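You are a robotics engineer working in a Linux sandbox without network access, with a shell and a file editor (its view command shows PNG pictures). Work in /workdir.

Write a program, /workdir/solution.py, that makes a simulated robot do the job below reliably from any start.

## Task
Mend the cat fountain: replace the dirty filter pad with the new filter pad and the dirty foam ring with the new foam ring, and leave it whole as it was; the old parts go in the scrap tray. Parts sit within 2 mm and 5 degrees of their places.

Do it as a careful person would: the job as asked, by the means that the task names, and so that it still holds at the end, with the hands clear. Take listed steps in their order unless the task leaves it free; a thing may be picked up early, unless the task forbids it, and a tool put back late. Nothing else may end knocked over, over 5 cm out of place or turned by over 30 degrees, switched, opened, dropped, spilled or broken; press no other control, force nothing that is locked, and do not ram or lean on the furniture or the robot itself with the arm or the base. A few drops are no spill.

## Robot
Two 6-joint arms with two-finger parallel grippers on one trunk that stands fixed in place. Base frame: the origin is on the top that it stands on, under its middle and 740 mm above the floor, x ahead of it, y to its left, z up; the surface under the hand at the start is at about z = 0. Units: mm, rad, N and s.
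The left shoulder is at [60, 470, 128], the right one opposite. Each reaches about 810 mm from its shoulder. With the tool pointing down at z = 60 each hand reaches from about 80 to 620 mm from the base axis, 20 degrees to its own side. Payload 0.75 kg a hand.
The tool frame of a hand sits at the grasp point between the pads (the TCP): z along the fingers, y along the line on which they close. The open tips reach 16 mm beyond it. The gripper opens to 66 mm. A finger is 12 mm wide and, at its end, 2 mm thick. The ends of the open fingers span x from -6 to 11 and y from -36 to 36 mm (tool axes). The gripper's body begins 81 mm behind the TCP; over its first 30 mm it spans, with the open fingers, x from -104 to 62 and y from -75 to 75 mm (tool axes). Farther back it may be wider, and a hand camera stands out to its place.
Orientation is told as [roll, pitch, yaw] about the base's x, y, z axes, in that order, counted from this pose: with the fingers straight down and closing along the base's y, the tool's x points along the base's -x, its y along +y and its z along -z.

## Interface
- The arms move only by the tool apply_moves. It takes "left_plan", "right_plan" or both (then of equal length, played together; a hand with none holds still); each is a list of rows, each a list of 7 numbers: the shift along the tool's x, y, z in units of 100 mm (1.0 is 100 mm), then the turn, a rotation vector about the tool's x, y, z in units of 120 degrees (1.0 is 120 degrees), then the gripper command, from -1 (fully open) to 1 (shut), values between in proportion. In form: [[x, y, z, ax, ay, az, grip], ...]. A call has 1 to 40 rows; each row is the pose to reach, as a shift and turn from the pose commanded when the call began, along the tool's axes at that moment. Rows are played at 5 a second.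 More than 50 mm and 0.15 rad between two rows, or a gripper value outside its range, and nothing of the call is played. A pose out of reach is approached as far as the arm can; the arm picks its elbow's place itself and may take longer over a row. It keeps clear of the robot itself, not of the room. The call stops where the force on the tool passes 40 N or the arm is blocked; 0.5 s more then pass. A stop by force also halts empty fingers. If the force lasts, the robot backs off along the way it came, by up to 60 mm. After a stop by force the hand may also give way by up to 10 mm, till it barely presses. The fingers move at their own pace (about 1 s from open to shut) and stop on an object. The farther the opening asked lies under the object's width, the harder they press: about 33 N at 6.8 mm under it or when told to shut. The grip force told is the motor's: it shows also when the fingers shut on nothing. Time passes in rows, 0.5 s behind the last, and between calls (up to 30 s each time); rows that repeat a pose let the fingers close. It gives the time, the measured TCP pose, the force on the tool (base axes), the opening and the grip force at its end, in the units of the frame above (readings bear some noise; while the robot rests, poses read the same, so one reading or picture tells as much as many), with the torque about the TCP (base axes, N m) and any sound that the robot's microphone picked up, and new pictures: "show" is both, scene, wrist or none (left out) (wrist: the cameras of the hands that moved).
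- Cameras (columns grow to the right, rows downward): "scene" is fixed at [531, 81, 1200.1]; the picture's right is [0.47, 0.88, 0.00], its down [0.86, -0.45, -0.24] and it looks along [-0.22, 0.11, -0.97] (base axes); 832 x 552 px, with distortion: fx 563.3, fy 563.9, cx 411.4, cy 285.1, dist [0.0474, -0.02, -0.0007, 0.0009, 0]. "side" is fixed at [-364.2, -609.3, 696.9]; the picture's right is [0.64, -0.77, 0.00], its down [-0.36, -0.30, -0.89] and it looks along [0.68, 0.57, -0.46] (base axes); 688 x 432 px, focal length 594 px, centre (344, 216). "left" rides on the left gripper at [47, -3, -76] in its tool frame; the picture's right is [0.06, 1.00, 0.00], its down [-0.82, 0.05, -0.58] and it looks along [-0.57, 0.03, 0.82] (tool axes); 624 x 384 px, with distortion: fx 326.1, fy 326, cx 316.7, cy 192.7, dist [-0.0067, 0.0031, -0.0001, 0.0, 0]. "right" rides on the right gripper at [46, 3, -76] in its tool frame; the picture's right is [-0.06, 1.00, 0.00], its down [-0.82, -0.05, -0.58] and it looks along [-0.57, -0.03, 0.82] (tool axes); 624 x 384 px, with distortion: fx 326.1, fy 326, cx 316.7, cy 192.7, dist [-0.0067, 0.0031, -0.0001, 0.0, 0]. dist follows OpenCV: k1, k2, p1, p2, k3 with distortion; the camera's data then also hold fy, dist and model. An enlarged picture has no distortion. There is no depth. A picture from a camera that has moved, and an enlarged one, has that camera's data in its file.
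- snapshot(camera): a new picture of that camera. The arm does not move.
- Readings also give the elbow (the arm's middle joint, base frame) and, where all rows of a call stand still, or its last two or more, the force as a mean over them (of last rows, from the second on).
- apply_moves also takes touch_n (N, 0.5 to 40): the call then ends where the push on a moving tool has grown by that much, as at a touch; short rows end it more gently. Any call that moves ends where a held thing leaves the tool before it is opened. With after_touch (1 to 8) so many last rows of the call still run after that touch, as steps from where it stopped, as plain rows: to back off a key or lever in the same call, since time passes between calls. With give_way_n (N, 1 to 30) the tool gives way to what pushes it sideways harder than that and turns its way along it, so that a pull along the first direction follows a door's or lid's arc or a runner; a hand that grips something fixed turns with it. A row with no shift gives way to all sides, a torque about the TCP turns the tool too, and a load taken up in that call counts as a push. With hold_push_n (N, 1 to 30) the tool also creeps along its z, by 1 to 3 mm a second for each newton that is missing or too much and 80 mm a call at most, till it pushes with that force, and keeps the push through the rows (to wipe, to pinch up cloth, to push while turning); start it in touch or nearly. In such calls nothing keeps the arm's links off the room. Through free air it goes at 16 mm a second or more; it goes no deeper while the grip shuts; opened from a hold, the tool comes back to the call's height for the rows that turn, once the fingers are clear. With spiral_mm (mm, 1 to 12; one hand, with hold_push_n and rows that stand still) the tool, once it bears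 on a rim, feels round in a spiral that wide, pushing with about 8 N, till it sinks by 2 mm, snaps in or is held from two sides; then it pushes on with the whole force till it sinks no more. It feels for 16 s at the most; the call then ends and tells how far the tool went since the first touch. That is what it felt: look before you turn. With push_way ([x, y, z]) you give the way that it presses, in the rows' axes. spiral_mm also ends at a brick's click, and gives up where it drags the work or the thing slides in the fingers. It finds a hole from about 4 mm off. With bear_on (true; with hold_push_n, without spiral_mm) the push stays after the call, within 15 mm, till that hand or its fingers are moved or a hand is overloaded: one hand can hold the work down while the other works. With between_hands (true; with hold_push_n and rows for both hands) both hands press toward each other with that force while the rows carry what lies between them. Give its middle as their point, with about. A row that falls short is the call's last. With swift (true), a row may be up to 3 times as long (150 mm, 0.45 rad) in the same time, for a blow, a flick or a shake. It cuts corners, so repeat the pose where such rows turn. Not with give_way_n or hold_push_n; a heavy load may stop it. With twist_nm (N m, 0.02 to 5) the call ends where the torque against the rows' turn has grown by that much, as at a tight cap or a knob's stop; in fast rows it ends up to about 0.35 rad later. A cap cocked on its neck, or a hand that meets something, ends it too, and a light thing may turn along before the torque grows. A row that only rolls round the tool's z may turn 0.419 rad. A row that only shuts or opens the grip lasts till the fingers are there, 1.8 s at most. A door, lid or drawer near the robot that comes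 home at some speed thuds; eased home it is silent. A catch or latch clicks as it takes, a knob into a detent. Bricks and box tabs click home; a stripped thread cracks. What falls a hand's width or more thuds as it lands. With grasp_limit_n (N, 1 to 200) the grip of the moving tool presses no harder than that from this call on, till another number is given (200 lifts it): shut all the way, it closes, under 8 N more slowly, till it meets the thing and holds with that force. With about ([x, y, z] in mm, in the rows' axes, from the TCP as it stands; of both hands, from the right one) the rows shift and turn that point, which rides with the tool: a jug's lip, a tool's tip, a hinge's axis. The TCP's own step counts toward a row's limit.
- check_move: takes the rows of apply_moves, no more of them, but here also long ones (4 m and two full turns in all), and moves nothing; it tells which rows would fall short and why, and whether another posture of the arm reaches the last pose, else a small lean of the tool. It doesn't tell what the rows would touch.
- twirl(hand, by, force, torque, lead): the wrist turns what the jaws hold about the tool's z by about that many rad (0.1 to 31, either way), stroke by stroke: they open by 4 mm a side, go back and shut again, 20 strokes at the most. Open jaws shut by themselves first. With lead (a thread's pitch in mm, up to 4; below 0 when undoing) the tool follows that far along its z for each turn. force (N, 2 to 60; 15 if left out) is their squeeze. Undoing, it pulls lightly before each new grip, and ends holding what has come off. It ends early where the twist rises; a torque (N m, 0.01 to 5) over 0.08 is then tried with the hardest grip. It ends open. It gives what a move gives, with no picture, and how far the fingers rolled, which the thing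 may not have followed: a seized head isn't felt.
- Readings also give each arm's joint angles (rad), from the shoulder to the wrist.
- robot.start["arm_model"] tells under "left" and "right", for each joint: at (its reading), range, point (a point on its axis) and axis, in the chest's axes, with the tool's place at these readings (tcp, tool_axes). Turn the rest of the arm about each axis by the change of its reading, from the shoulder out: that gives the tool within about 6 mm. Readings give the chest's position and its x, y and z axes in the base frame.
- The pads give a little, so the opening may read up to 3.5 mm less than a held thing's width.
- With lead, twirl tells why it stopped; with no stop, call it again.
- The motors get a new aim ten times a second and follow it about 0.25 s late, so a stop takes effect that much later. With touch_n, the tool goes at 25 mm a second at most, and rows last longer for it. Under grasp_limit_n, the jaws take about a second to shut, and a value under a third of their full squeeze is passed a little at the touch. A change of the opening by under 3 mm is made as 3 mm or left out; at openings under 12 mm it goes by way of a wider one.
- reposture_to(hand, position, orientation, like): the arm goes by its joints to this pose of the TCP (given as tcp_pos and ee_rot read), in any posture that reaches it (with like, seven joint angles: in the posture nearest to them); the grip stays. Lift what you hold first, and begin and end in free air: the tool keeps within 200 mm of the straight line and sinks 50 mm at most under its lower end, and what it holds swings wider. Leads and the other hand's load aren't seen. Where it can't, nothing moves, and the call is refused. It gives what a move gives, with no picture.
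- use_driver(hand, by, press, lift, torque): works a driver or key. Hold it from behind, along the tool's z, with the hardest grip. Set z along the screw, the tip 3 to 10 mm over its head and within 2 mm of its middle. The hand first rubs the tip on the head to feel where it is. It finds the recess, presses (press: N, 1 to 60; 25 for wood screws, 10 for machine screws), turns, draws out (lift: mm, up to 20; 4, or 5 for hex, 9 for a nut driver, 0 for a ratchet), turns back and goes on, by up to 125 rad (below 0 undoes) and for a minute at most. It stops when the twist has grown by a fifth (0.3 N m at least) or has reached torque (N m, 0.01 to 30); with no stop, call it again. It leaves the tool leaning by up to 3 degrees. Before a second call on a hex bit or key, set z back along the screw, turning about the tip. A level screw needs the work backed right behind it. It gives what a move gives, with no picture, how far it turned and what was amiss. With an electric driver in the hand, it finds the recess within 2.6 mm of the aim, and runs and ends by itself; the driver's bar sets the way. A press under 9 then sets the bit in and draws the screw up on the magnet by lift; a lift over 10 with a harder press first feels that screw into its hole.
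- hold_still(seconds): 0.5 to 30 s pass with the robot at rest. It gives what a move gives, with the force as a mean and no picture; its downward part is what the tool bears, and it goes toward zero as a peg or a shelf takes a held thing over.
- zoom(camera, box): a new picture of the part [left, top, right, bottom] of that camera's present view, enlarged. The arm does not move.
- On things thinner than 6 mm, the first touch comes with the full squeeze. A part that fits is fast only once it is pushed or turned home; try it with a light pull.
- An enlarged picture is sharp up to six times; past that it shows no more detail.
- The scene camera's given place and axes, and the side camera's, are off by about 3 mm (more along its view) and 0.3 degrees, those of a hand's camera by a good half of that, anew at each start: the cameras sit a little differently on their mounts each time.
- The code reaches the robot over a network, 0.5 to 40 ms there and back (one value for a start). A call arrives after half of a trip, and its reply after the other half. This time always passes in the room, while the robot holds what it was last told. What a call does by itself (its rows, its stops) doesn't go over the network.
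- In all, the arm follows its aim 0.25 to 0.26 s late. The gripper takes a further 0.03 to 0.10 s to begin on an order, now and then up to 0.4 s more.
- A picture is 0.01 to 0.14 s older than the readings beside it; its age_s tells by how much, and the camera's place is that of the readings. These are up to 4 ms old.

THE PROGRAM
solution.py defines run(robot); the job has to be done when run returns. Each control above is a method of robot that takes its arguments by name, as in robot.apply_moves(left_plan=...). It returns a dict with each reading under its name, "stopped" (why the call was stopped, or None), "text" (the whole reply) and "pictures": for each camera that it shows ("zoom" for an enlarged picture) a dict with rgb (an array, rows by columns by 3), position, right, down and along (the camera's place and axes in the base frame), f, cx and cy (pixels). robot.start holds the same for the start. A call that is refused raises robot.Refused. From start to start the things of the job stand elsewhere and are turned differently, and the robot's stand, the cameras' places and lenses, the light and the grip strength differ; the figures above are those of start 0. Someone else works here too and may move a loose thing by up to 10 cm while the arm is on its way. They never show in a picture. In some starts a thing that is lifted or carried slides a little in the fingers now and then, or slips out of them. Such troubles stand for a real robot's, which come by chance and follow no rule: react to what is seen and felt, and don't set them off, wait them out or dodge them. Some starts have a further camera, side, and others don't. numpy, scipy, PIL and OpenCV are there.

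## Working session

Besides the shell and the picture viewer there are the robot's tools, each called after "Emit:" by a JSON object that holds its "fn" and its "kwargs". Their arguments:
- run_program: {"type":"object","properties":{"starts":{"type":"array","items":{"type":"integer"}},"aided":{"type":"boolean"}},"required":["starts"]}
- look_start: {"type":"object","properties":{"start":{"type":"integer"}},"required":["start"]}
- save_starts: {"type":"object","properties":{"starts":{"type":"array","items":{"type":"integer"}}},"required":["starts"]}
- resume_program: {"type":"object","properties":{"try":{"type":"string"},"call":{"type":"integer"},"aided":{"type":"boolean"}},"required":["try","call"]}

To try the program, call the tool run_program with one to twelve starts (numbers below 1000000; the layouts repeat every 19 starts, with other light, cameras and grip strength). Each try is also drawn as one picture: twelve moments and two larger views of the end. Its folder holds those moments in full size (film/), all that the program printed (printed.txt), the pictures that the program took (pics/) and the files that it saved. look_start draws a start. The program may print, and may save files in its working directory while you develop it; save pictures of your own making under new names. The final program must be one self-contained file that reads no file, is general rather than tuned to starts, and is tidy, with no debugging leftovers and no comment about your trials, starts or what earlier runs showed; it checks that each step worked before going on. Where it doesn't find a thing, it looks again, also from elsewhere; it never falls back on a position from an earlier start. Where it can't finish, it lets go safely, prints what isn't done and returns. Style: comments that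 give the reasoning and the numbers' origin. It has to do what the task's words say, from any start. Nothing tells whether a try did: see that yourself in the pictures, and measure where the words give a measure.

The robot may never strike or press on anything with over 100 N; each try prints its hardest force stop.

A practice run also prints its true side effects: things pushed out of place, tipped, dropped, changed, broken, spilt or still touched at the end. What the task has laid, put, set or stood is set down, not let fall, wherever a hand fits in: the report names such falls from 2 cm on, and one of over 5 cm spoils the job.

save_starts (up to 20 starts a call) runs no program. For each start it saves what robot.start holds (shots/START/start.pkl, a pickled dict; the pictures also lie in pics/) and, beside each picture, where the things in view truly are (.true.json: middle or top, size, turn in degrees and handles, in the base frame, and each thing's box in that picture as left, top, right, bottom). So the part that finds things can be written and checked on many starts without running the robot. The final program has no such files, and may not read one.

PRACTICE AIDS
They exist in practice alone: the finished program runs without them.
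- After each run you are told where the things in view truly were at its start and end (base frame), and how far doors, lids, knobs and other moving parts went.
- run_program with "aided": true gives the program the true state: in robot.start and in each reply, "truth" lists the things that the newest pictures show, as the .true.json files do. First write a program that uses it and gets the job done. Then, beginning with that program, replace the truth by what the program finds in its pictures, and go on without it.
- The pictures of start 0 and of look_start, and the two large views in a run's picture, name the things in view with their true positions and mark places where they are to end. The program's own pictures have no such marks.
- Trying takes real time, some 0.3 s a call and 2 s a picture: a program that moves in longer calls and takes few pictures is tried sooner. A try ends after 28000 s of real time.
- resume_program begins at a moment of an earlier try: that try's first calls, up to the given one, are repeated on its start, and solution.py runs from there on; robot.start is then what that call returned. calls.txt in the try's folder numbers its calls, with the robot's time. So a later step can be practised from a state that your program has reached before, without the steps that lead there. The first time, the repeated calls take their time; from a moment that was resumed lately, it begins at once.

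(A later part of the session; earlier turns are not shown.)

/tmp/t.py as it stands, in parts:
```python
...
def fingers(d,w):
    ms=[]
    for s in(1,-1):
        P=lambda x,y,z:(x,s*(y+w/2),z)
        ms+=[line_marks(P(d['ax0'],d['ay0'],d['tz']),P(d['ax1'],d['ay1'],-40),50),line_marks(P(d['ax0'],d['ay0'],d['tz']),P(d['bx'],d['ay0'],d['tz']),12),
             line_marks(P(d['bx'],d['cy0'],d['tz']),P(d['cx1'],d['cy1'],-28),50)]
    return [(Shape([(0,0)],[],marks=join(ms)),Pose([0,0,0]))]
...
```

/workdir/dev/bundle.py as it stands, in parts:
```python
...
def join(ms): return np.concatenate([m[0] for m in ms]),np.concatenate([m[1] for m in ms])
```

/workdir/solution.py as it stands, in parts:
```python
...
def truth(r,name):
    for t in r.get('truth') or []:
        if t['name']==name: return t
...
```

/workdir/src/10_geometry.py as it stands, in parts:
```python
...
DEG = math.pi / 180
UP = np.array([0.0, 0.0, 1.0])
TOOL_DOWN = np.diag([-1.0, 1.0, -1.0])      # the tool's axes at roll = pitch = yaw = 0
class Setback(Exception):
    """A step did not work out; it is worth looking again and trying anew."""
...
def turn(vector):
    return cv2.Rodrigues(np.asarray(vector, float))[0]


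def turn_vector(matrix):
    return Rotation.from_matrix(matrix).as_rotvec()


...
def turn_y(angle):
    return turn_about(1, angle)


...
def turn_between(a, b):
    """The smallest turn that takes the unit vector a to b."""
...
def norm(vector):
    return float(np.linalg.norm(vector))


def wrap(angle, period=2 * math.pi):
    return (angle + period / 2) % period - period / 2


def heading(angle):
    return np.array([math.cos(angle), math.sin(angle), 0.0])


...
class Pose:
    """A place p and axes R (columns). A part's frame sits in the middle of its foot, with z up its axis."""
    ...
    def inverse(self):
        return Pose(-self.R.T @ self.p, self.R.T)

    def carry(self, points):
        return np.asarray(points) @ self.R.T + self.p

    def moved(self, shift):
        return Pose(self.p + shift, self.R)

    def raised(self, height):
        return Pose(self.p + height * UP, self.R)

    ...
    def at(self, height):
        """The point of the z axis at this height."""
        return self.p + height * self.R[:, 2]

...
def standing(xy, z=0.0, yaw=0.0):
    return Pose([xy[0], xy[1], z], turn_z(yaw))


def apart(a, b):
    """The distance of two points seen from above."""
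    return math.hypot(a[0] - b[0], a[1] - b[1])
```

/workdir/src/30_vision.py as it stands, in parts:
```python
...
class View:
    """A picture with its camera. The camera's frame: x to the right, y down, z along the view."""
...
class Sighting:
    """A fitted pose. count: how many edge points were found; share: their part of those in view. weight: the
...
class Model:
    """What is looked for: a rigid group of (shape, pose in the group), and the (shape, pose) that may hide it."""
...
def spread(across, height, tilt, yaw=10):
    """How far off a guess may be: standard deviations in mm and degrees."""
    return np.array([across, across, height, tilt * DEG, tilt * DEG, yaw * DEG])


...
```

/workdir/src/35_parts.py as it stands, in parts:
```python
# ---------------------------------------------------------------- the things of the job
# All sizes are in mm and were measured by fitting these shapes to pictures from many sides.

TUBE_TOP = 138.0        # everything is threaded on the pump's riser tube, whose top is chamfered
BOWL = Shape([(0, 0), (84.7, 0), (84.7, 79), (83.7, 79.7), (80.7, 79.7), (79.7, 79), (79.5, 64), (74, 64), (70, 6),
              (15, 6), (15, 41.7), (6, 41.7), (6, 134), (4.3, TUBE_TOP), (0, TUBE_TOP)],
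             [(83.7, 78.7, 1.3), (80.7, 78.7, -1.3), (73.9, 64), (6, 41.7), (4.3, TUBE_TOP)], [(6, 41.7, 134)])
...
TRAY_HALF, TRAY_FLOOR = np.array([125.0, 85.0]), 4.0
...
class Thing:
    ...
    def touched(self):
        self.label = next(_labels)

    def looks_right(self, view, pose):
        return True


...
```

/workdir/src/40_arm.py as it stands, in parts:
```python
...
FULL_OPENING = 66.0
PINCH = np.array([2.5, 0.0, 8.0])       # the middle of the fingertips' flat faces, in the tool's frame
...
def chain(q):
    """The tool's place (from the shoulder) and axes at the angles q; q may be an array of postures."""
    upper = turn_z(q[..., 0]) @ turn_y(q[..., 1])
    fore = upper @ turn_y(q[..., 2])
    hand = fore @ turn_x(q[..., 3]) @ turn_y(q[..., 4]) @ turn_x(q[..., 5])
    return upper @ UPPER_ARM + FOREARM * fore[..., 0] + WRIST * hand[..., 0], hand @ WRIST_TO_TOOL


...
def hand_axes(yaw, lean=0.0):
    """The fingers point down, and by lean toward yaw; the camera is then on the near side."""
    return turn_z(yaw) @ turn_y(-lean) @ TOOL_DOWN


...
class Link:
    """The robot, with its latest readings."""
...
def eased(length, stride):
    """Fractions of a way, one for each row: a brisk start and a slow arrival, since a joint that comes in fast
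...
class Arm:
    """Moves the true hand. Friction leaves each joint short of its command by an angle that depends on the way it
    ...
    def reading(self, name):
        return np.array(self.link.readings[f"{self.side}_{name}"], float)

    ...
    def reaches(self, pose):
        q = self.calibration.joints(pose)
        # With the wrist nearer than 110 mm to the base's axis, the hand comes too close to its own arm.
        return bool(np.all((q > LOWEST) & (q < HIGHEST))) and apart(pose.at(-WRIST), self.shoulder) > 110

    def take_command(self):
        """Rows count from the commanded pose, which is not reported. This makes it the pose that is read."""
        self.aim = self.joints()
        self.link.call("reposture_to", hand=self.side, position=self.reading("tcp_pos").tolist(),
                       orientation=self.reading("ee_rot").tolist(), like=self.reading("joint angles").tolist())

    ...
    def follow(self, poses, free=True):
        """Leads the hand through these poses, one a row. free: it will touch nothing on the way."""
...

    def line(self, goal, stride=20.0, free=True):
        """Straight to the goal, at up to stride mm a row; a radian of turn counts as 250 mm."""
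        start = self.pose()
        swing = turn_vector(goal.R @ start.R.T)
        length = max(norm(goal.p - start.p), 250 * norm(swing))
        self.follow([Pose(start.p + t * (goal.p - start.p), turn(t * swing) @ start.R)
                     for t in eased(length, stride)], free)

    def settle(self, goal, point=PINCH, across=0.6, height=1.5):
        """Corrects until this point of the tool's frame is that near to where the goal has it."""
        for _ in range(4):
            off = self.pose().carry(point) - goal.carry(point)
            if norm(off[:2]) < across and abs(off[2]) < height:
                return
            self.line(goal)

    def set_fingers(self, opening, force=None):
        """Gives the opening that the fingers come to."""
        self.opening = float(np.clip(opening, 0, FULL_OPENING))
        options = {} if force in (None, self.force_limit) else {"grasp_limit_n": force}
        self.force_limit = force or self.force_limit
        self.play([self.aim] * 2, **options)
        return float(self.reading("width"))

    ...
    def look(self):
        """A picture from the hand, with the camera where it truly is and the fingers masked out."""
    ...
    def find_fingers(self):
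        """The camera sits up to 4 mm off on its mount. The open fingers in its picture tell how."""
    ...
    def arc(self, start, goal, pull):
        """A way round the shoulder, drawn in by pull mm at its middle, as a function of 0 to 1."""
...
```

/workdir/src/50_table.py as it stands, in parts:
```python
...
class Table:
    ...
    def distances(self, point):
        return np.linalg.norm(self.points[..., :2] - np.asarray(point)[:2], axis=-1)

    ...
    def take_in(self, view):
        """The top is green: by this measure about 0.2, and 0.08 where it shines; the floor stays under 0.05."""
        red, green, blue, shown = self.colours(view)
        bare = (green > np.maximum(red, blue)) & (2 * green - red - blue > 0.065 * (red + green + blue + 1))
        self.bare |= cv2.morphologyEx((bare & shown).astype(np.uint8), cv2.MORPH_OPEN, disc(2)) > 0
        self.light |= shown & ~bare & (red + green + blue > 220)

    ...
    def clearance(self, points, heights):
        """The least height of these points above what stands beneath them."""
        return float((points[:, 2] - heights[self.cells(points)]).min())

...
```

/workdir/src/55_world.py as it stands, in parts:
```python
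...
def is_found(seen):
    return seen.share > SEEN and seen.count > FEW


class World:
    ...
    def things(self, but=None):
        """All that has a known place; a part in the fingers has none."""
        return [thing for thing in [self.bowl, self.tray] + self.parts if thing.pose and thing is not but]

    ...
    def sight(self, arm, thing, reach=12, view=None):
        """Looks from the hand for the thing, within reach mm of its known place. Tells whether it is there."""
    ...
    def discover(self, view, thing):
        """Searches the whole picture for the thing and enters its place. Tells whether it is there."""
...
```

```bash
cd /workdir && python3 - <<'E'
p='/workdir/src/10_geometry.py'; s=open(p).read()
s=s.replace('''def apart(a, b):''','''def between(a, b, t):
    return Pose(a.p + t * (b.p - a.p), turn(t * turn_vector(b.R @ a.R.T)) @ a.R)


def way_length(a, b):
    """From one pose to another; a radian of turn counts as 250 mm."""
    return max(norm(b.p - a.p), 250 * norm(turn_vector(b.R @ a.R.T)))


def apart(a, b):''')
open(p,'w').write(s)
p='/workdir/src/40_arm.py'; s=open(p).read()
a=s.index('    def line(self'); b=s.index('    def settle(')
s=s[:a]+'''    def along(self, corners, stride=20.0, free=True):
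        """From where the hand is by way of these poses, at up to stride mm a row."""
        corners = [self.pose()] + corners
        marks = np.cumsum([0] + [way_length(a, b) + 1e-6 for a, b in zip(corners, corners[1:])])
        poses = []
        for part in np.interp(np.array(eased(marks[-1], stride)) * marks[-1], marks, range(len(corners))):
            leg = min(int(part), len(corners) - 2)
            poses.append(between(corners[leg], corners[leg + 1], part - leg))
        self.follow(poses, free)

    def line(self, goal, stride=20.0, free=True):
        self.along([goal], stride, free)

'''+s[b:]
open(p,'w').write(s)
p='/workdir/src/35_parts.py'; s=open(p).read()
s=s.replace('''    def looks_right(self, view, pose):
        """Old''','''    def grasp(self, yaw):
        """The pose of a hand that grips the part where it stands."""
        axes = turn_between(UP, self.pose.R[:, 2]) @ hand_axes(yaw, self.lean)
        return Pose(self.pose.at(self.pinch) - axes @ PINCH, axes)

    def looks_right(self, view, pose):
        """Old''')
open(p,'w').write(s)
E
cat > src/60_job.py <<'E'


# ---------------------------------------------------------------- the job

GAZE = np.array([-0.42, 0.0, 0.907])    # in tool axes: a line of sight of the hand's camera that misses the fingers
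TWISTS = np.arange(-90, 91, 10) * DEG   # of the hand against the arm's own plane
SPARE = 22.0                            # the fingers open by this much more than a part's width


class Job:
    def __init__(self, robot):
        self.link = Link(robot)
        self.left, self.right = Arm(self.link, "left"), Arm(self.link, "right")
        self.world = World(self.link, [self.left.shoulder, self.right.shoulder])
        self.table = self.world.table

    # ------------------------------------------------------------ moving through free air

    def travel(self, arm, goal):
        """Round the shoulder to the goal, 20 mm over all that stands in the way and no higher than that takes."""
        start, skin = arm.pose(), arm.skin(arm.reading("width"))
        heights = np.maximum(self.world.heights(15), 15)
        for pull in (0, 60, 120, -60):
            way = arm.arc(start, goal, pull)
            length = sum(way_length(way(t), way(t + 0.125)) for t in np.arange(8) / 8)
            poses = [way(t) for t in np.linspace(0, 1, int(length / 10) + 2)]
            z = np.array([pose.p[2] + max(0, 20 - self.table.clearance(pose.carry(skin), heights)) for pose in poses])
            steps = np.arange(len(z))
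            z = (z - 6 * np.abs(steps - steps[:, None])).max(1)                                 # gentle ramps
            z = np.minimum(np.maximum.accumulate(z), np.maximum.accumulate(z[::-1])[::-1])      # and one hump
            poses = [pose.raised(height - pose.p[2]) for pose, height in zip(poses, z)]
            if all(arm.reaches(pose) for pose in poses[3:]):
                arm.along(poses + [goal], stride=25)
                if way_length(arm.pose(), goal) > 15:
                    arm.take_command()
                    raise Setback(f"the {arm.side} arm did not get there")
                return
        raise Setback(f"the {arm.side} arm has no way there")

    def rest(self, arm):
        """High up and out to its own side, where it hides little from the scene camera."""
        yaw = 45 * DEG if arm is self.left else 0.0
        goal = Pose(arm.shoulder * [1, 1, 0] + 260 * heading(yaw) + 320 * UP, hand_axes(yaw))
        if way_length(arm.pose(), goal) > 60:
            self.travel(arm, goal)

    def viewpoint(self, arm, thing, twist=0.0, lean=0.0):
        """The free pose nearest to the wished one from which the hand's camera has the whole thing before it."""
        world = self.world
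        in_fountain = thing is world.bowl or thing in world.stack
        shown = world.top() if in_fountain else thing
        middle = shown.pose.at(shown.shape.height / 2)
        if in_fountain:
            middle[2] = np.clip(middle[2], 70, 110)
        distance = 130 + 1.1 * (BOWL if in_fountain else thing.shape).radius
        heights, skin = world.heights(10), arm.skin(FULL_OPENING)
        changes = itertools.product((0, 30, 60, 100), (0, 15, -15, 30, 45), (0, 40, -40))
        for farther, more_lean, more_twist in sorted(changes, key=lambda change: np.abs(change) @ [1, 2, 1]):
            axes = hand_axes(arm.bearing(middle) + twist + more_twist * DEG, lean + more_lean * DEG)
            pose = Pose(middle - axes @ (arm.mount.p + (distance + farther) * GAZE), axes)
            if arm.reaches(pose) and self.table.clearance(pose.carry(skin), heights) > 25:
                return pose
        raise Setback(f"the {arm.side} hand cannot get a view of the {thing.name}")

    # ------------------------------------------------------------ finding things

    def survey(self, arm):
        """Pictures from the hand, high over its side of the table."""
        sign = 1 if arm is self.left else -1
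        for bearing in sign * np.array([70, 25, -20, -55]) * DEG:
            self.travel(arm, Pose(arm.shoulder * [1, 1, 0] + 230 * heading(bearing) + 330 * UP, hand_axes(bearing)))
            view = arm.look()
            self.table.take_in(view)
            yield view

    def find(self, thing):
        """Searches everywhere: with the scene camera, and then from the hands."""
        for arm in (self.left, self.right):
            self.rest(arm)
        views = itertools.chain([self.world.scene()], self.survey(self.left), self.survey(self.right))
        if not any(self.world.discover(view, thing) for view in views):
            raise Setback(f"the {thing.name} is nowhere to be seen")

    def locate(self, arm, thing, twist=0.0, lean=0.0):
        """Goes to see the thing from the hand. Someone may have moved it."""
        for attempt in range(4):
            self.travel(arm, self.viewpoint(arm, thing, twist + (0, 0, 30, -30)[attempt] * DEG, lean))
            view = arm.look()
            if self.world.sight(arm, thing, 20, view):
                return
            whole = self.world.bowl if thing in self.world.stack else thing
            if not self.world.discover(view, whole):
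                self.find(whole)
        raise Setback(f"the {thing.name} does not show well enough")

    def calibrate(self, arm, thing, views):
        for twist, lean in views:
            self.locate(arm, thing, twist * DEG, lean * DEG)

    def prepare(self):
        world = self.world
        self.table.take_in(View(self.link.robot.start["pictures"]["scene"]))
        for arm in (self.right, self.left):
            arm.take_command()
            arm.find_fingers()
            self.rest(arm)
        scene = world.scene()
        for thing in (world.bowl, world.tray, world.new_pad, world.new_ring):
            if world.discover(scene, thing):
                self.left.calibration.anchors[thing.label] = thing.pose.p[:2]
            else:
                self.find(thing)
        self.calibrate(self.left, world.bowl, [(0, 0), (45, 15), (-45, 15), (0, -10)])
        for part in (world.new_ring, world.new_pad):
            self.calibrate(self.left, part, [(-40, 15), (40, 0)])
        list(self.survey(self.left))

    # ------------------------------------------------------------ gripping

    def lower(self, arm, goal, gates=()):
        """Straight down to the goal, in steps that are short where something may be met: at these heights above
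        it, and at the end. Gives the height at which the hand was held up, or 0."""
        height, pushes = arm.pose().p[2] - goal.p[2], []
        while height > 0:
            ahead = [height - gate for gate in (*gates, 0) if height - gate > -4]
            height = max(height - np.clip(min(ahead) - 2, 4, 15), 0)
            arm.line(goal.raised(height), stride=6, free=False)
            lag, push = arm.pose().p[2] - goal.p[2] - height, arm.reading("force")[2]
            # Friction alone leaves the hand up to 3 mm high; a thing in the way adds 1.3 to 3 N for each mm.
            if lag > 6 or (lag > 3.5 and push > np.median(pushes or [5]) + 5):
                return height + lag
            pushes.append(push)
        return 0.0

    def grip_yaw(self, arm, part, onward):
        """The hand's yaw with the most room and the least twist. onward gives the cost of going on with a grip."""
        heights, skin = self.world.heights(5, but=part), arm.skin(part.width + SPARE)
        bearing, costs = arm.bearing(part.pose.p), {}
        for twist in TWISTS:
            if part.notched:
                twist += wrap(part.pose.yaw - bearing - twist, part.shape.period)
            grasp = part.grasp(bearing + twist)
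            if arm.reaches(grasp) and arm.reaches(grasp.raised(40)):
                body = grasp.carry(skin[skin[:, 2] < -20])
                room = 30 if part in self.world.stack else self.table.clearance(body, heights)
                costs[bearing + twist] = twist ** 2 + max(0, 20 - room) / 4 + onward(grasp.inverse() * part.pose)
        if not costs:
            raise Setback(f"the {arm.side} hand cannot reach the {part.name}")
        return min(costs, key=costs.get)

    def pick(self, arm, part, onward=lambda grip: 0):
        world = self.world
        self.locate(arm, part)
        threaded = part in world.stack
        if threaded and part.home_yaw is None:
            part.home_yaw = part.pose.yaw
        yaw = self.grip_yaw(arm, part, onward)
        arm.set_fingers(part.width + SPARE)
        # The fingertips, 8 mm below the pinch, come in 20 mm over the top of the part or the tube.
        top = max(part.pose.p[2] + part.shape.height, TUBE_TOP if threaded else 0)
        hover = max(top + 28 - part.pose.at(part.pinch)[2], 35)
        self.travel(arm, part.grasp(yaw).raised(hover))
        for height in (hover, 35) if hover > 60 else (hover,):
            if height < hover and self.lower(arm, part.grasp(yaw).raised(height)):
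                raise Setback(f"something is in the way to the {part.name}")
            if not world.sight(arm, part):
                raise Setback(f"the {part.name} is no longer there")
            arm.settle(part.grasp(yaw).raised(height))
        if self.lower(arm, part.grasp(yaw)) > 4:
            raise Setback(f"the fingers did not get down beside the {part.name}")
        width = arm.set_fingers(0, part.force)
        if not part.width - 12 < width < part.width + 4:
            raise Setback(f"the fingers did not close on the {part.name}")
        grip = arm.pose().inverse() * part.pose
        arm.grip = grip.moved([0, -grip.at(part.pinch)[1], 0])      # closing brings it to the middle
        lifted = part.pose.raised(25)
        if threaded:
            lifted = standing(world.bowl.pose.p, TUBE_TOP + 15, part.pose.yaw)
            world.stack.remove(part)
            world.bowl.touched()
        arm.held, part.pose = part, None
        part.touched()
        arm.line(lifted * arm.grip.inverse(), stride=8, free=False)
        self.see_grip(arm)

    def see_grip(self, arm):
        """Measures how the part lies in the fingers. It may have slid, or swung about the line between them."""
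        part, view, tool = arm.held, arm.look(), arm.pose()
        model, best = Model([(part.shape, Pose())]), Sighting(None)
        for swing in np.array([0, 8, -8, 18, -18, 30, -30]) * DEG:
            guess = tool * Pose(PINCH, turn_y(swing)) * arm.grip.moved(-PINCH)
            seen = search(view, model, guess, spread(2, 2, 2.9, 5), 6, tries=2)
            best = max(best, seen, key=lambda one: one.merit)
            if best.share > 0.75:
                break
        if not is_found(best):
            raise Setback(f"the {part.name} does not show in the fingers")
        arm.grip = tool.inverse() * best.pose

    def let_go(self, arm, place, rise):
        part = arm.held
        arm.set_fingers(part.width + SPARE)
        arm.held, part.pose = None, place
        arm.line(arm.pose().raised(rise), stride=10)

    # ------------------------------------------------------------ putting down

    def put_down(self, arm, place):
        """Stands the held part on the table or in the tray, and sees that it stands."""
        part = arm.held
        self.travel(arm, place.raised(35) * arm.grip.inverse())
        self.see_grip(arm)
        if self.lower(arm, place.raised(-2) * arm.grip.inverse()) > 8:
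            raise Setback(f"something is in the way of the {part.name}")
        self.let_go(arm, place, 45)
        if not self.world.sight(arm, part):
            self.locate(arm, part)

    def free_place(self, arm, cost):
        """The place for the held part with the least cost, among those with room for it and for the hand."""
        part, points = arm.held, self.table.points
        gap = self.table.room(self.world.things()) - part.shape.radius
        costs = np.where(gap > 10, cost(points) + 3 * np.maximum(0, 45 - gap), np.inf)
        heights, skin = self.world.heights(10), arm.skin(part.width + SPARE)
        for cell in np.argsort(costs, axis=None)[:1500:5]:
            if np.isfinite(costs.flat[cell]):
                place = self.turned_for(arm, points.reshape(-1, 3)[cell], heights, skin)
                if place:
                    return place
        raise Setback(f"there is no room for the {part.name}")

    def turned_for(self, arm, point, heights, skin):
        """The held part's pose at this point with the least twist that leaves the hand clear of things."""
        hand_yaw = Pose(R=arm.grip.R.T @ TOOL_DOWN).yaw
        for twist in sorted(TWISTS[1::2] if False else TWISTS, key=abs):
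            place = standing(point, point[2], arm.bearing(point) + twist - hand_yaw)
            tool = place * arm.grip.inverse()
            if (arm.reaches(tool.raised(-5)) and arm.reaches(tool.raised(60))
                    and self.table.clearance(tool.carry(skin[skin[:, 2] < -20]), heights) > 15):
                return place
        return None

    def park(self, part):
        arm, bowl = self.left, self.world.bowl
        if arm.held is not part:
            self.pick(arm, part)

        def cost(points):
            """Near the fountain and at an easy reach, but not where the arms pass things to each other."""
            reach = np.linalg.norm((points - arm.shoulder)[..., :2], axis=-1)
            return (0.2 * self.table.distances(bowl.pose.p) + np.maximum(0, np.abs(reach - 360) - 100) * 2
                    + np.maximum(0, 90 + part.shape.radius - points[..., 1]) * 3)
        self.put_down(arm, self.free_place(arm, cost))

    def tray_place(self, arm, part):
        """The pad goes to the tray's right end and the ring to its left, where the left arm reaches it."""
        tray = self.world.tray.pose
        leftward = math.copysign(1, tray.R[1, 0])
        spots = [(-38, 0)] if part is self.world.old_pad else itertools.product((68, 78), (0, 20, -20, 35, -35))
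        heights, skin = self.world.heights(5), arm.skin(part.width + SPARE)
        for along, across in spots:
            place = self.turned_for(arm, tray.carry([leftward * along, across, TRAY_FLOOR]), heights, skin)
            if place:
                return place
        return None

    def scrap(self, part):
        left, right, world = self.left, self.right, self.world
        if part in world.stack:
            self.pick(left, part)
        if left.held is part:
            place = self.tray_place(left, part) if part is world.old_ring else None
            if place:
                self.put_down(left, place)
                return

            def cost(points):
                """Both arms must reach it."""
                return np.maximum(*(self.table.distances(arm.shoulder) for arm in (left, right)))
            self.put_down(left, self.free_place(left, cost))
        self.rest(left)
        if right.held is not part:
            right.calibration.anchors[part.label] = part.pose.p[:2]
            self.calibrate(right, part, [(0, 0), (-45, 15), (30, 15)])
            self.locate(right, world.tray)
            self.pick(right, part)
        self.put_down(right, self.tray_place(right, part))
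        self.rest(right)

    # ------------------------------------------------------------ putting together

    def seat_for(self, arm, part, grip):
        """The part's pose in the fountain, and the hand's twist there. A part goes back turned as it was; a new pad
        as the old one was, as far as its spokes tell; a new ring has no marks, so the hand chooses."""
        world = self.world
        centre = world.bowl.pose.p
        twist_at_zero = Pose(R=grip.R.T @ TOOL_DOWN).yaw - arm.bearing(centre)
        if part is world.new_ring:
            twist = 0.0
        elif part is world.new_pad:
            twist = wrap(world.old_pad.home_yaw + twist_at_zero, part.shape.period)
        else:
            twist = wrap(part.home_yaw + twist_at_zero)
        return standing(centre, part.seat, twist - twist_at_zero), twist

    def install(self, part):
        arm, world = self.left, self.world
        if arm.held is not part:
            self.pick(arm, part, lambda grip: self.seat_for(arm, part, grip)[1] ** 2)
        hover = TUBE_TOP + 12 - part.seat
        self.travel(arm, self.seat_for(arm, part, arm.grip)[0].raised(hover) * arm.grip.inverse())
        self.see_grip(arm)
        seat = self.seat_for(arm, part, arm.grip)[0]
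        tool = seat * arm.grip.inverse()
        arm.settle(tool.raised(hover), arm.grip.p)
        if self.lower(arm, tool.raised(-2), [gate - part.seat + 2 for gate in part.gates]) > 5:
            raise Setback(f"the {part.name} jams on the tube")
        self.let_go(arm, seat, max(TUBE_TOP + 28 - part.seat - part.pinch, 45))
        world.stack.append(part)
        world.bowl.touched()
        self.locate(arm, part)

    def mend(self):
        world = self.world
        self.prepare()
        for part in world.stack[::-1]:
            (self.scrap if part.dirty else self.park)(part)
        for part in (world.new_ring, world.cage, world.holder, world.new_pad, world.dome, world.flower):
            self.install(part)
        self.rest(self.left)


def run(robot):
    Job(robot).mend()
E
cat > dev/hooks.py <<'E'


# ======== development hooks (not part of the final program)
import pickle as _pk, time as _tm, functools as _ft, traceback as _tb, os as _os
np.set_printoptions(precision=2, suppress=True, linewidth=200)
class _D:
    f = None; depth = 0; calls = 0; truth = {}; job = None; pic = 0; t0 = _tm.process_time(); time = 0; last_pic = ''
def _log(*a):
    if _D.f is None: _D.f = open('log.txt', 'w')
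    print(f"{_D.calls:4d} {_D.time:6.1f} {_tm.process_time()-_D.t0:5.0f}s " + '  ' * _D.depth + ' '.join(str(x) for x in a), file=_D.f, flush=True)
def _fmt(x):
    if isinstance(x, Pose): return f"<{x.p} tilt{x.tilt/DEG:.1f} yaw{x.yaw/DEG:.1f}>" if x.R[2,2] > 0 else f"<H{x.p} lean{180-x.tilt/DEG:.1f} yaw{Pose(R=x.R@TOOL_DOWN).yaw/DEG:.0f}>"
    if isinstance(x, Thing): return x.name
    if isinstance(x, Arm): return x.side
    if isinstance(x, Sighting): return f"[{_fmt(x.pose)} share{x.share:.2f} n{x.count}]"
    if isinstance(x, (float, np.floating)): return f"{x:.2f}"
    if isinstance(x, (tuple, list)) and len(x) < 5: return '(' + ','.join(_fmt(y) for y in x) + ')'
    if isinstance(x, View): return getattr(x, 'tag', 'view')
    if callable(x) or isinstance(x, (Model, list)): return '.'
    return str(x)
def _trace(cls, name, after=None, quiet=False):
    f = getattr(cls, name, None)
    if f is None: return
    @_ft.wraps(f)
    def g(self, *a, **k):
        if not quiet: _log(name, *[_fmt(x) for x in a])
        _D.depth += 1
        try: r = f(self, *a, **k)
        except Exception as e:
            _D.depth -= 1; _log('!!', name, type(e).__name__, e); raise
        _D.depth -= 1
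        if after:
            t = after(self, r, *a, **k)
            if t: _log(name if quiet else '=', t)
        return r
    setattr(cls, name, g)
_TN = {'fountain': 'cat fountain bowl', 'new foam ring': 'foam ring', 'new filter pad': 'filter pad'}
def _true(thing):
    t = _D.truth.get(_TN.get(thing.name, thing.name))
    if not t: return ''
    c = np.array(t.get('centre', t.get('top')))
    return f"true{c} foot{t.get('foot_top_z',[0])[0]} tilt{t.get('tilt')} yaw{t['yaw']}"
_call = Link.call
def _link_call(self, control, **k):
    r = _call(self, control, **k); _D.calls += 1; _D.time = r.get('time', _D.time)
    for t in r.get('truth') or []: _D.truth[t['name']] = t
    if r.get('stopped'): _log('STOPPED', r['stopped'])
    if r.get('sound'): _log('SOUND', r['sound'])
    return r
Link.call = _link_call
_vinit = View.__init__
def _view_init(self, picture):
    _vinit(self, picture); _D.pic += 1; self.tag = f"v{_D.pic:03d}"; _D.last_pic = self.tag
View.__init__ = _view_init
_search = search
def search(view, model, guess, doubt, *a, **k):
    r = _search(view, model, guess, doubt, *a, **k)
    _log('search', view.tag, _fmt(r), 'd', r.pose.p - guess.p)
    _D.n = getattr(_D, 'n', 0) + 1
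    _os.makedirs('v', exist_ok=True)
    if not getattr(view, 'saved', False):
        view.saved = True; cv2.imwrite(f'v/{view.tag}.png', view.rgb[..., ::-1])
    slim = lambda s: dict(outline=s.outline, circles=s.circles, walls=s.walls, marks=s.marks, period=s.period)
    pp = lambda p: (p.p, p.R)
    _D.recs = getattr(_D, 'recs', [])
    with open('searches.pkl', 'ab') as f:
        _pk.dump(dict(tag=view.tag, cam=pp(view.camera), focal=view.focal, centre=view.centre, dist=view.dist, hidden=cv2.imencode('.png', view.hidden)[1], joints=view.joints,
                      bodies=[(slim(s), pp(p)) for s, p in model.bodies], others=[(slim(s), pp(p)) for s, p in model.others], guess=pp(guess), doubt=doubt, a=a, k=k, pose=pp(r.pose), share=r.share, count=r.count), f)
    return r
def _off(arm, goal): return f"off{arm.pose().p-goal.p} {turn_vector(arm.pose().R@goal.R.T)/DEG} F{arm.reading('force')} w{arm.reading('width')}"
_trace(Arm, 'along', lambda s, r, c, *a, **k: f"{_fmt(c[-1])} {_off(s, c[-1])}", quiet=True)
_trace(Arm, 'set_fingers', lambda s, r, *a, **k: f"{a} -> {r} gf{s.reading('gripper_force')}", quiet=True)
_trace(Calibration, 'add', lambda s, r, q, seen, label, h: f"{r} {_fmt(seen)} label{label} cost{s.cost:.0f} n{len(s.records)} place{s.places.get(label)}", quiet=True)
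_trace(World, 'sight', lambda s, r, arm, thing, *a, **k: f"{r} {_fmt(thing.pose)} {_true(thing)}")
_trace(World, 'discover', lambda s, r, view, thing, *a, **k: f"{r} {_fmt(thing.pose)} {_true(thing)}")
_trace(World, 'misfit', lambda s, r, *a, **k: _fmt(r))
_trace(Job, 'see_grip', lambda s, r, arm: f"grip pinch{arm.grip.at(arm.held.pinch)-PINCH} axis{arm.grip.R[:,2]/DEG} {_true(arm.held)}")
_trace(Job, 'lower', lambda s, r, *a, **k: _fmt(r))
for _n in [n for n, v in vars(Job).items() if callable(v) and n not in ('__init__', 'see_grip', 'lower', 'travel', 'viewpoint', 'turned_for', 'seat_for', 'survey', 'grip_yaw')]: _trace(Job, _n)
_run = run
def run(robot):
    for t in robot.start.get('truth') or []: _D.truth[t['name']] = t
    try: _run(robot)
    except Exception:
        _log(_tb.format_exc()); print(_tb.format_exc()[-600:])
    print('calls', _D.calls, 'time', round(_D.time), 'cpu', round(_tm.process_time() - _D.t0))
E
cat > build.sh <<'E'
#!/bin/sh
# build.sh [final]
cd /workdir; cat src/*.py > solution.py
[ "$1" = final ] || cat dev/hooks.py >> solution.py
python3 -c "exec(compile(open('/workdir/solution.py').read(),'solution.py','exec'))" && wc -l solution.py
E
chmod +x build.sh; sed -i 's/TWISTS\[1::2\] if False else TWISTS/TWISTS/' src/60_job.py; ./build.sh
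```

```text
1570 solution.py
```

Emit:
{"fn": "run_program", "kwargs": {"starts": [1], "aided": true}}

```text
start 1: the program ran to its end; ended at 268 s after 135 calls; force stops 0; side effects: none; picture: runs/010_start1/film.png
truly, at the start (base frame, mm): cat fountain bowl middle [246.0, 139.0, 69.0], turned -74.0 degrees; foam ring middle [229.0, 302.0, 13.0], turned -84.0 degrees; filter pad middle [264.0, 505.0, 11.0], turned 73.0 degrees; steel dome middle [246.0, 139.0, 98.0], turned -74.0 degrees; flower spout middle [246.0, 139.0, 139.0], turned -74.0 degrees; scrap tray top [440.0, -120.0, 4.0], turned -90.0 degrees; leaflet middle [576.0, 281.0, 133.0], turned -96.0 degrees
truly, at the end (base frame, mm): cat fountain bowl middle [246.0, 139.0, 69.0], turned -74.0 degrees; foam ring middle [229.0, 302.0, 13.0], turned -84.0 degrees; filter holder middle [246.0, 139.0, 81.0], turned -74.0 degrees; filter pad middle [264.0, 505.0, 11.0], turned 73.0 degrees; steel dome middle [367.0, 340.0, 24.0], turned -36.0 degrees; flower spout middle [103.0, 190.0, 17.0], turned -61.0 degrees; dirty filter pad middle [161.0, -45.0, 11.0], turned -92.0 degrees; scrap tray top [440.0, -120.0, 4.0], turned -90.0 degrees
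), (30, 15)])
    ~~~~~~~~~~~~~~^^^^^^^^^^^^^^^^^^^^^^^^^^^^^^^^^^^^^^^^^^^^
  File "solution.py", line 1512, in g
    try: r = f(self, *a, **k)
             ~^^^^^^^^^^^^^^^
  File "solution.py", line 1248, in calibrate
    self.locate(arm, thing, twist * DEG, lean * DEG)
    ~~~~~~~~~~~^^^^^^^^^^^^^^^^^^^^^^^^^^^^^^^^^^^^^
  File "solution.py", line 1512, in g
    try: r = f(self, *a, **k)
             ~^^^^^^^^^^^^^^^
  File "solution.py", line 1244, in locate
    raise Setback(f"the {thing.name} does not show well enough")
<run_path>.Setback: the dirty filter pad does not show well enough

calls 135 time 264 cpu 41
```

```bash
cd /workdir; cut -c1-215 runs/010_start1/log.txt | head -150
```

```text
   0    0.0     0s mend
   0    0.0     0s   prepare
   2    0.8     0s     search v004 [<[-0.21 -0.14 -0.12] tilt0.0 yaw-0.1> share0.99 n91] d [-0.21 -0.14 -0.12]
   2    0.8     0s     rest right
   4    1.6     0s     search v005 [<[ 0.37  1.19 -1.11] tilt0.0 yaw0.0> share1.00 n92] d [ 0.37  1.19 -1.11]
   4    1.6     0s     rest left
   5    6.7     0s       along <H[243.85 653.85 320.  ] lean0.0 yaw45> off[-0.75 -0.35 -0.1 ] [-0.04 -0.28 -0.02] F[3.7 2.9 2.8] w66.1
   6    6.7     0s     discover v006 fountain
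   7    6.7     4s       search v007 [<[250.75 138.06 119.2 ] tilt0.2 yaw16.2> share0.81 n286] d [ 1.43  0.24 -2.8 ]
   7    6.7     4s     = True <[250.75 138.06   0.  ] tilt0.0 yaw0.0> true[246. 139.  69.] foot0.0 tilt0 yaw-74.0
   7    6.7     4s     discover v006 scrap tray
   8    6.7     5s       search v008 [<[ 441.2  -117.81    4.53] tilt0.3 yaw90.2> share0.89 n142] d [-1.3   2.19  4.53]
   8    6.7     5s     = True <[ 441.2  -117.81    0.  ] tilt0.0 yaw-89.8> true[ 440. -120.    4.] foot0 tiltNone yaw-90.0
   8    6.7     5s     discover v006 new filter pad
   9    6.7     8s       search v009 [<[266.77 503.6    0.8 ] tilt0.3 yaw13.2> share0.87 n540] d [ 0.83 -0.55  0.8 ]
   9    6.7     8s     = True <[266.77 503.6    0.  ] tilt0.0 yaw13.2> true[264. 505.  11.] foot0.0 tilt0 yaw73.0
   9    6.7     8s     discover v006 new foam ring
  10    6.7     9s       search v010 [<[232.2  301.2   -0.27] tilt0.3 yaw-1.6> share0.93 n194] d [-0.2   0.   -0.27]
  10    6.7     9s     = True <[232.2 301.2   0. ] tilt0.0 yaw0.0> true[229. 302.  13.] foot0.0 tilt0 yaw-84.0
  10    6.7     9s     calibrate left fountain ((0,0),(45,15),(-45,15),(0,-10))
  10    6.7     9s       locate left fountain 0.00 0.00
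  11   21.6     9s         along <H[230.61 181.72 236.65] lean0.0 yaw-60> off[ 0.59 -0.82 -4.15] [0.71 0.14 0.13] F[ 1.6 -1.4  4.5] w66.1
  12   21.6     9s         sight left fountain 20 v011
  12   21.6     9s           search v011 [<[244.53 139.22 122.88] tilt0.9 yaw18.1> share0.88 n219] d [-6.22  1.16  0.88]
  12   21.6     9s           add True [<[243.93 138.76  75.07] tilt0.9 yaw17.9> share0.94 n129] label10 cost0 n1 place[250.56 138.36]
  12   21.6     9s         = True <[250.56 138.36   0.  ] tilt0.0 yaw0.0> true[246. 139.  69.] foot0.0 tilt0 yaw-74.0
  12   21.6     9s       locate left fountain 0.79 0.26
  13   25.9     9s         along <H[175.1  163.59 219.94] lean15.0 yaw-15> off[-0.52 -0.13  0.48] [ 0.15  0.42 -0.25] F[ 2.5 -6.3  0.9] w66.1
  14   25.9     9s         sight left fountain 20 v012
  14   25.9     9s           search v012 [<[248.93 139.59 121.45] tilt0.4 yaw16.8> share0.83 n259] d [-1.36  0.75 -0.55]
  14   25.9     9s           add True [<[248.87 139.31  73.72] tilt0.4 yaw16.8> share0.83 n141] label10 cost0 n2 place[250.32 138.64]
  14   25.9    10s         = True <[250.32 138.64   0.  ] tilt0.0 yaw0.0> true[246. 139.  69.] foot0.0 tilt0 yaw-74.0
  14   25.9    10s       locate left fountain -0.79 0.26
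  15   31.3    10s         along <H[274.83 213.86 219.94] lean15.0 yaw-105> off[-0.8   0.08 -0.93] [0.29 0.04 0.13] F[-6.9  3.9 -5.6] w66.1
  16   31.3    10s         sight left fountain 20 v013
  16   31.3    10s           search v013 [<[250.25 139.47 122.06] tilt0.2 yaw17.4> share0.87 n273] d [0.24 0.77 0.06]
  16   31.3    10s           add True [<[250.31 139.37  74.21] tilt0.1 yaw17.4> share0.93 n159] label10 cost1 n3 place[250.2  138.94]
  16   31.3    10s         = True <[250.2  138.94   0.  ] tilt0.0 yaw0.0> true[246. 139.  69.] foot0.0 tilt0 yaw-74.0
  16   31.3    10s       locate left fountain 0.00 -0.17
  17   35.2    10s         along <H[241.43 163.16 243.04] lean10.0 yaw-60> off[-1.15 -0.77 -0.83] [-0.13  0.08 -0.12] F[-5.4  9.  -5.6] w66.1
  18   35.2    10s         sight left fountain 20 v014
  18   35.2    10s           search v014 [<[250.02 139.28 121.84] tilt0.1 yaw16.4> share0.85 n213] d [-0.25  0.08 -0.16]
  18   35.2    10s           add True [<[249.99 139.21  73.78] tilt0.3 yaw16.5> share0.92 n128] label10 cost1 n4 place[250.1  139.13]
  18   35.2    10s         = True <[250.1  139.13   0.  ] tilt0.0 yaw0.0> true[246. 139.  69.] foot0.0 tilt0 yaw-74.0
  18   35.2    10s     calibrate left new foam ring ((-40,15),(40,0))
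  18   35.2    10s       locate left new foam ring -0.70 0.26
  19   39.4    10s         along <H[232.85 338.77  72.96] lean15.0 yaw-84> off[ 0.21 -0.    0.68] [ 0.07 -0.36 -0.07] F[-1.3 -0.6  4.8] w66.1
  20   39.4    10s         sight left new foam ring 20 v015
  20   39.4    10s           search v015 [<[230.81 302.17  -0.61] tilt0.2 yaw-0.0> share0.95 n188] d [-1.39  0.97 -0.61]
  20   39.4    10s           add True [<[230.81 302.17  -0.61] tilt0.2 yaw-0.0> share0.95 n188] label13 cost1 n5 place[231.6  301.95]
  20   39.4    10s         = True <[231.6  301.95   0.  ] tilt0.0 yaw0.0> true[229. 302.  13.] foot0.0 tilt0 yaw-84.0
  20   39.4    10s       locate left new foam ring 0.70 0.00
  21   44.3    10s         along <H[211.45 307.8   80.58] lean0.0 yaw-4> off[ 0.7  -0.91  0.38] [-0.13 -0.05 -0.65] F[-5.1  3.2 -2.7] w66.1
  22   44.3    10s         sight left new foam ring 20 v016
  22   44.3    10s           search v016 [<[232.16 302.05   0.03] tilt0.2 yaw-0.0> share0.97 n195] d [0.56 0.1  0.03]
  22   44.3    10s           add True [<[232.16 302.05   0.03] tilt0.2 yaw-0.0> share0.97 n195] label13 cost2 n6 place[231.85 301.96]
  22   44.3    10s         = True <[231.85 301.96   0.  ] tilt0.0 yaw0.0> true[229. 302.  13.] foot0.0 tilt0 yaw-84.0
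  22   44.3    10s     calibrate left new filter pad ((-40,15),(40,0))
  22   44.3    10s       locate left new filter pad -0.70 0.26
  23   48.3    10s         along <H[234.05 528.08 121.23] lean0.0 yaw-31> off[-0.21 -0.17  2.51] [ 0.18 -0.6   0.18] F[ 0.5 -1.  -5.6] w66.1
  24   48.3    10s         sight left new filter pad 20 v017
  24   48.3    10s           search v017 [<[266.01 504.54   1.31] tilt0.2 yaw13.2> share0.96 n509] d [-0.76  0.94  1.31]
  24   48.3    10s           add True [<[266.01 504.54   1.31] tilt0.2 yaw13.2> share0.96 n509] label12 cost4 n7 place[266.33 503.9 ]
  24   48.3    10s         = True <[266.33 503.9    0.  ] tilt0.0 yaw13.2> true[264. 505.  11.] foot0.0 tilt0 yaw73.0
  24   48.3    10s       locate left new filter pad 0.70 0.00
  25   53.2    10s         along <H[236.6  475.87 121.23] lean0.0 yaw49> off[-0.57 -0.32 -0.27] [-0.03 -0.04 -0.02] F[7.3 1.9 2.4] w66.1
  26   53.2    10s         sight left new filter pad 20 v018
  26   53.2    10s           search v018 [<[266.41 503.64   0.15] tilt0.2 yaw12.9> share0.94 n513] d [ 0.08 -0.26  0.15]
  26   53.2    10s           add True [<[266.41 503.64   0.15] tilt0.2 yaw12.9> share0.94 n513] label12 cost5 n8 place[266.4  503.87]
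  26   53.2    10s         = True <[266.4  503.87   0.  ] tilt0.0 yaw12.9> true[264. 505.  11.] foot0.0 tilt0 yaw73.0
  27   57.9    10s     along <H[138.66 686.13 330.  ] lean0.0 yaw70> off[ 0.23  0.54 -1.24] [-0.15  0.17 -0.1 ] F[-1.2 -7.3 -7.8] w66.1
  29   61.5    11s     along <H[268.45 567.2  330.  ] lean0.0 yaw25> off[ 0.99 -0.19 -1.36] [-0.27  0.2   0.39] F[4.2 3.4 3. ] w66.1
  31   65.1    11s     along <H[276.13 391.34 330.  ] lean0.0 yaw-20> off[-0.27  0.51  0.33] [0.2  0.24 0.19] F[ 7.4 -2.1  7. ] w66.1
  33   68.2    11s     along <H[191.92 281.6  330.  ] lean0.0 yaw-55> off[-0.55  1.12  0.56] [-0.07  0.02 -0.05] F[ 2.2 -2.2  1.8] w66.1
  34   68.2    11s   park flower spout
  34   68.2    11s     pick left flower spout
  34   68.2    11s       locate left flower spout
  35   71.4    11s         along <H[230.34 181.94 236.65] lean0.0 yaw-60> off[ 0.91 -0.93 -0.02] [-0.    0.12 -0.13] F[ 0.2 -0.6  4.6] w66.1
  36   71.4    11s         sight left flower spout 20 v023
  36   71.4    11s           search v023 [<[250.4  138.36 121.85] tilt0.2 yaw16.2> share0.91 n233] d [-0.06  0.09 -0.15]
  36   71.4    11s           add True [<[250.29 138.2   74.01] tilt0.2 yaw16.2> share0.96 n138] label10 cost5 n9 place[250.5  138.02]
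  36   71.4    11s         = True <[250.41 138.41 122.  ] tilt0.0 yaw16.2> true[246. 139. 139.] foot122.0 tilt0 yaw-74.0
  37   72.6    11s       set_fingers (72.0,) -> 66.1 gf0.1
  38   75.1    11s       along <H[252.21 136.68 191.  ] lean0.0 yaw-44> off[ 0.08 -0.66  0.37] [-0.03 -0.13 -0.11] F[-4.   7.2 -1. ] w66.1
  38   75.1    11s       sight left flower spout
  39   75.1    11s         search v024 [<[250.46 138.3  121.74] tilt0.1 yaw16.3> share0.83 n170] d [ 0.05 -0.11 -0.26]
  39   75.1    11s         add True [<[250.24 138.92  74.03] tilt0.8 yaw16.3> share0.89 n84] label10 cost9 n10 place[250.25 138.33]
  39   75.1    11s       = True <[250.32 138.3  122.  ] tilt0.0 yaw16.2> true[246. 139. 139.] foot122.0 tilt0 yaw-74.0
  40   76.2    11s       along <H[252.13 136.57 191.  ] lean0.0 yaw-44> off[ 1.21 -0.35  0.43] [-0.12  0.06  0.27] F[ 2.5 -5.9  2.7] w66.1
  41   77.2    11s       along <H[252.13 136.57 191.  ] lean0.0 yaw-44> off[ 0.31  0.74 -1.37] [0.16 0.19 0.16] F[ 5.7 -8.   4.9] w66.1
  42   78.1    11s       along <H[252.13 136.57 191.  ] lean0.0 yaw-44> off[-0.29  0.02 -1.05] [ 0.14 -0.09 -0.19] F[-0.1  1.8 -4. ] w66.1
  42   78.1    11s       lower left <H[252.13 136.57 153.  ] lean0.0 yaw-44>
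  43   79.8    11s         along <H[252.13 136.57 174.95] lean0.0 yaw-44> off[0.77 0.38 0.18] [-0.27 -0.1   0.1 ] F[-1.1 -1.3  5.3] w66.1
  44   81.5    11s         along <H[252.13 136.57 159.95] lean0.0 yaw-44> off[ 0.53 -0.49 -0.33] [-0.    0.04  0.17] F[1.3 0.7 3.9] w66.1
  45   82.9    11s         along <H[252.13 136.57 155.  ] lean0.0 yaw-44> off[ 0.51 -0.41 -0.69] [-0.2  -0.01 -0.03] F[ 1.4 -1.6  4.4] w66.1
  46   83.8    11s         along <H[252.13 136.57 153.  ] lean0.0 yaw-44> off[ 0.7  -0.51  0.72] [-0.28 -0.09 -0.03] F[ 0.5 -1.6  5.1] w66.1
  46   83.8    11s       = 0.00
  47   85.5    11s       set_fingers (0, 15) -> 52.8 gf12.7
  48   87.6    11s       along <H[252.78 135.89 183.03] lean0.2 yaw-44> off[ 0.73 -1.94 -4.39] [0.28 0.2  0.15] F[ 0.9 -1.2 -5.6] w52.8
  48   87.6    11s       see_grip left
  49   87.6    11s         search v025 [<[251.09 136.36 148.49] tilt1.4 yaw16.8> share0.55 n52] d [ 0.21 -0.17 -0.14]
  49   87.6    11s         search v025 [<[250.29 137.06 148.92] tilt2.5 yaw16.5> share0.76 n71] d [ 1.63 -1.58 -0.09]
  49   87.6    11s       = grip pinch[ 0.95 -0.05 -1.25] axis[ -2.29   0.01 -57.25] true[247. 137. 165.] foot148.0 tilt1 yaw-74.0
  49   87.6    11s     free_place left .
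  49   87.6    11s     put_down left <[105. 190.   0.] tilt0.0 yaw29.2>
  50   91.5    11s       along <H[107.75 188.41  64.88] lean2.3 yaw-31> off[-0.65 -0.26  0.77] [-0.26  0.12 -0.21] F[ 0.9 -0.1  4.8] w52.8
  50   91.5    11s       see_grip left
  51   91.5    11s         search v026 [<[104.97 189.27  35.32] tilt1.1 yaw29.1> share0.85 n81] d [ 0.68 -0.34 -0.45]
  51   91.5    11s       = grip pinch[ 0.62  0.   -0.79] axis[ -1.26  -0.02 -57.28] true[101. 191.  52.] foot35.0 tilt2 yaw-61.0
  51   91.5    11s       lower left <H[107.54 188.48  28.28] lean1.3 yaw-31>
  52   93.3    11s         along <H[107.54 188.48  50.65] lean1.3 yaw-31> off[ 0.75 -0.73  0.42] [-0.1  -0.06 -0.17] F[-1.  -1.7  5.5] w52.8
  53   95.0    11s         along <H[107.54 188.48  35.65] lean1.3 yaw-31> off[-0.1  -0.7   0.47] [0.04 0.02 0.24] F[ 0.2 -1.3  5.8] w52.8
  54   96.4    11s         along <H[107.54 188.48  30.28] lean1.3 yaw-31> off[ 1.34 -0.72  0.13] [ 0.05  0.03 -0.23] F[-0.7 -0.6  4.3] w52.8
  55   97.5    11s         along <H[107.54 188.48  28.28] lean1.3 yaw-31> off[ 1.44 -0.82  1.83] [ 0.02 -0.02 -0.29] F[ 2.1  0.8 12.8] w52.8
  55   97.5    11s       = 0.00
  55   97.5    11s       let_go left <[105. 190.   0.] tilt0.0 yaw29.2> 45
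  56   99.5    11s         set_fingers (72.0,) -> 65.7 gf0.1
  57  101.8    11s         along <H[108.97 187.45  75.22] lean1.4 yaw-31> off[-0.36 -1.21 -0.97] [ 0.11 -0.16 -0.08] F[ 0.9 -0.2 -7.3] w65.7
  57  101.8    11s       sight left flower spout
  58  101.8    11s         search v027 [<[106.54 189.5    0.02] tilt0.1 yaw28.8> share0.86 n95] d [ 1.54 -0.5   0.02]
  58  101.8    11s         add True [<[106.54 189.5    0.02] tilt0.1 yaw28.8> share0.86 n95] label15 cost9 n11 place[106.58 189.47]
  58  101.8    11s       = True <[106.58 189.47   0.  ] tilt0.0 yaw28.8> true[103. 190.  17.] foot0.0 tilt0 yaw-61.0
  58  101.8    11s   park steel dome
  58  101.8    11s     pick left steel dome
  58  101.8    11s       locate left steel dome
  59  105.5    11s         along <H[230.14 182.01 224.65] lean0.0 yaw-60> off[ 0.31 -0.02 -0.76] [-0.02  0.26 -0.07] F[-4.   6.  -4.5] w65.7
  60  105.5    11s         sight left steel dome 20 v028
  60  105.5    11s           search v028 [<[250.26 138.16  74.1 ] tilt0.0 yaw-0.0> share0.86 n234] d [ 0.01 -0.17  0.1 ]
  60  105.5    11s           add True [<[250.27 138.16  74.11] tilt0.1 yaw-0.0> share0.82 n194] label14 cost9 n12 place[250.3  138.15]
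  60  105.5    11s         = True <[250.29 138.15  74.  ] tilt0.0 yaw0.0> true[246. 139.  98.] foot74.0 tilt0 yaw-74.0
  61  107.0    11s       set_fingers (50.0,) -> 49.8 gf0.1
  62  109.5    12s       along <H[251.53 135.99 174.  ] lean0.0 yaw-60> off[-0.3   0.24 -0.68] [-0.03 -0.09 -0.09] F[0.  0.6 3.6] w49.8
  62  109.5    12s       sight left steel dome
  63  109.5    12s         search v029 [<[250.39 138.19  74.06] tilt0.1 yaw-0.0> share0.87 n203] d [0.1  0.04 0.06]
  63  109.5    12s         add True [<[250.39 138.18  74.02] tilt0.0 yaw-0.0> share0.85 n165] label14 cost9 n13 place[250.33 138.12]
  63  109.5    12s       = True <[250.36 138.14  74.  ] tilt0.0 yaw0.0> true[246. 139.  98.] foot74.0 tilt0 yaw-74.0
  63  109.5    12s       lower left <H[251.6  135.97 123.  ] lean0.0 yaw-60>
  64  111.4    12s         along <H[251.6  135.97 158.31] lean0.0 yaw-60> off[ 0.26 -0.52  0.69] [0.15 0.04 0.08] F[ 0.7 -1.3  4.3] w49.8
  65  113.1    12s         along <H[251.6  135.97 143.31] lean0.0 yaw-60> off[0.11 0.01 0.67] [0.15 0.05 0.14] F[ 0.9 -1.6  3.7] w49.8
  66  114.8    12s         along <H[251.6  135.97 128.31] lean0.0 yaw-60> off[ 0.25 -0.45  0.66] [0.14 0.06 0.1 ] F[ 0.  -1.9  4.9] w49.8
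  67  116.2    12s         along <H[251.6  135.97 124.31] lean0.0 yaw-60> off[ 0.23 -0.36  2.05] [0.14 0.06 0.09] F[ 0.4 -1.6  5.7] w49.8
  68  117.3    12s         along <H[251.6  135.97 123.  ] lean0.0 yaw-60> off[ 0.12 -0.08  0.66] [-0.01 -0.03  0.08] F[ 0.8 -2.   4.6] w49.8
  68  117.3    12s       = 0.00
  69  119.6    12s       set_fingers (0, 15) -> 27.0 gf12.9
  70  123.0    12s       along <H[251.72 135.78 201.65] lean0.2 yaw-60> off[ 0.63 -1.19 -5.86] [ 0.75  0.32 -0.26] F[-0.1 -1.3 -8. ] w27.0
  70  123.0    12s       see_grip left
  71  123.0    12s         search v030 [<[250.89 137.28 146.96] tilt0.7 yaw-0.3> share0.97 n120] d [ 0.18 -0.29 -0.22]
  71  123.0    12s       = grip pinch[-0.03  0.05 -0.14] axis[  0.11  -0.17 -57.3 ] true[247. 138. 171.] foot146.0 tilt1 yaw-74.0
  71  123.0    12s     free_place left .
  71  123.0    12s     put_down left <[370. 340.   0.] tilt0.0 yaw37.2>
```

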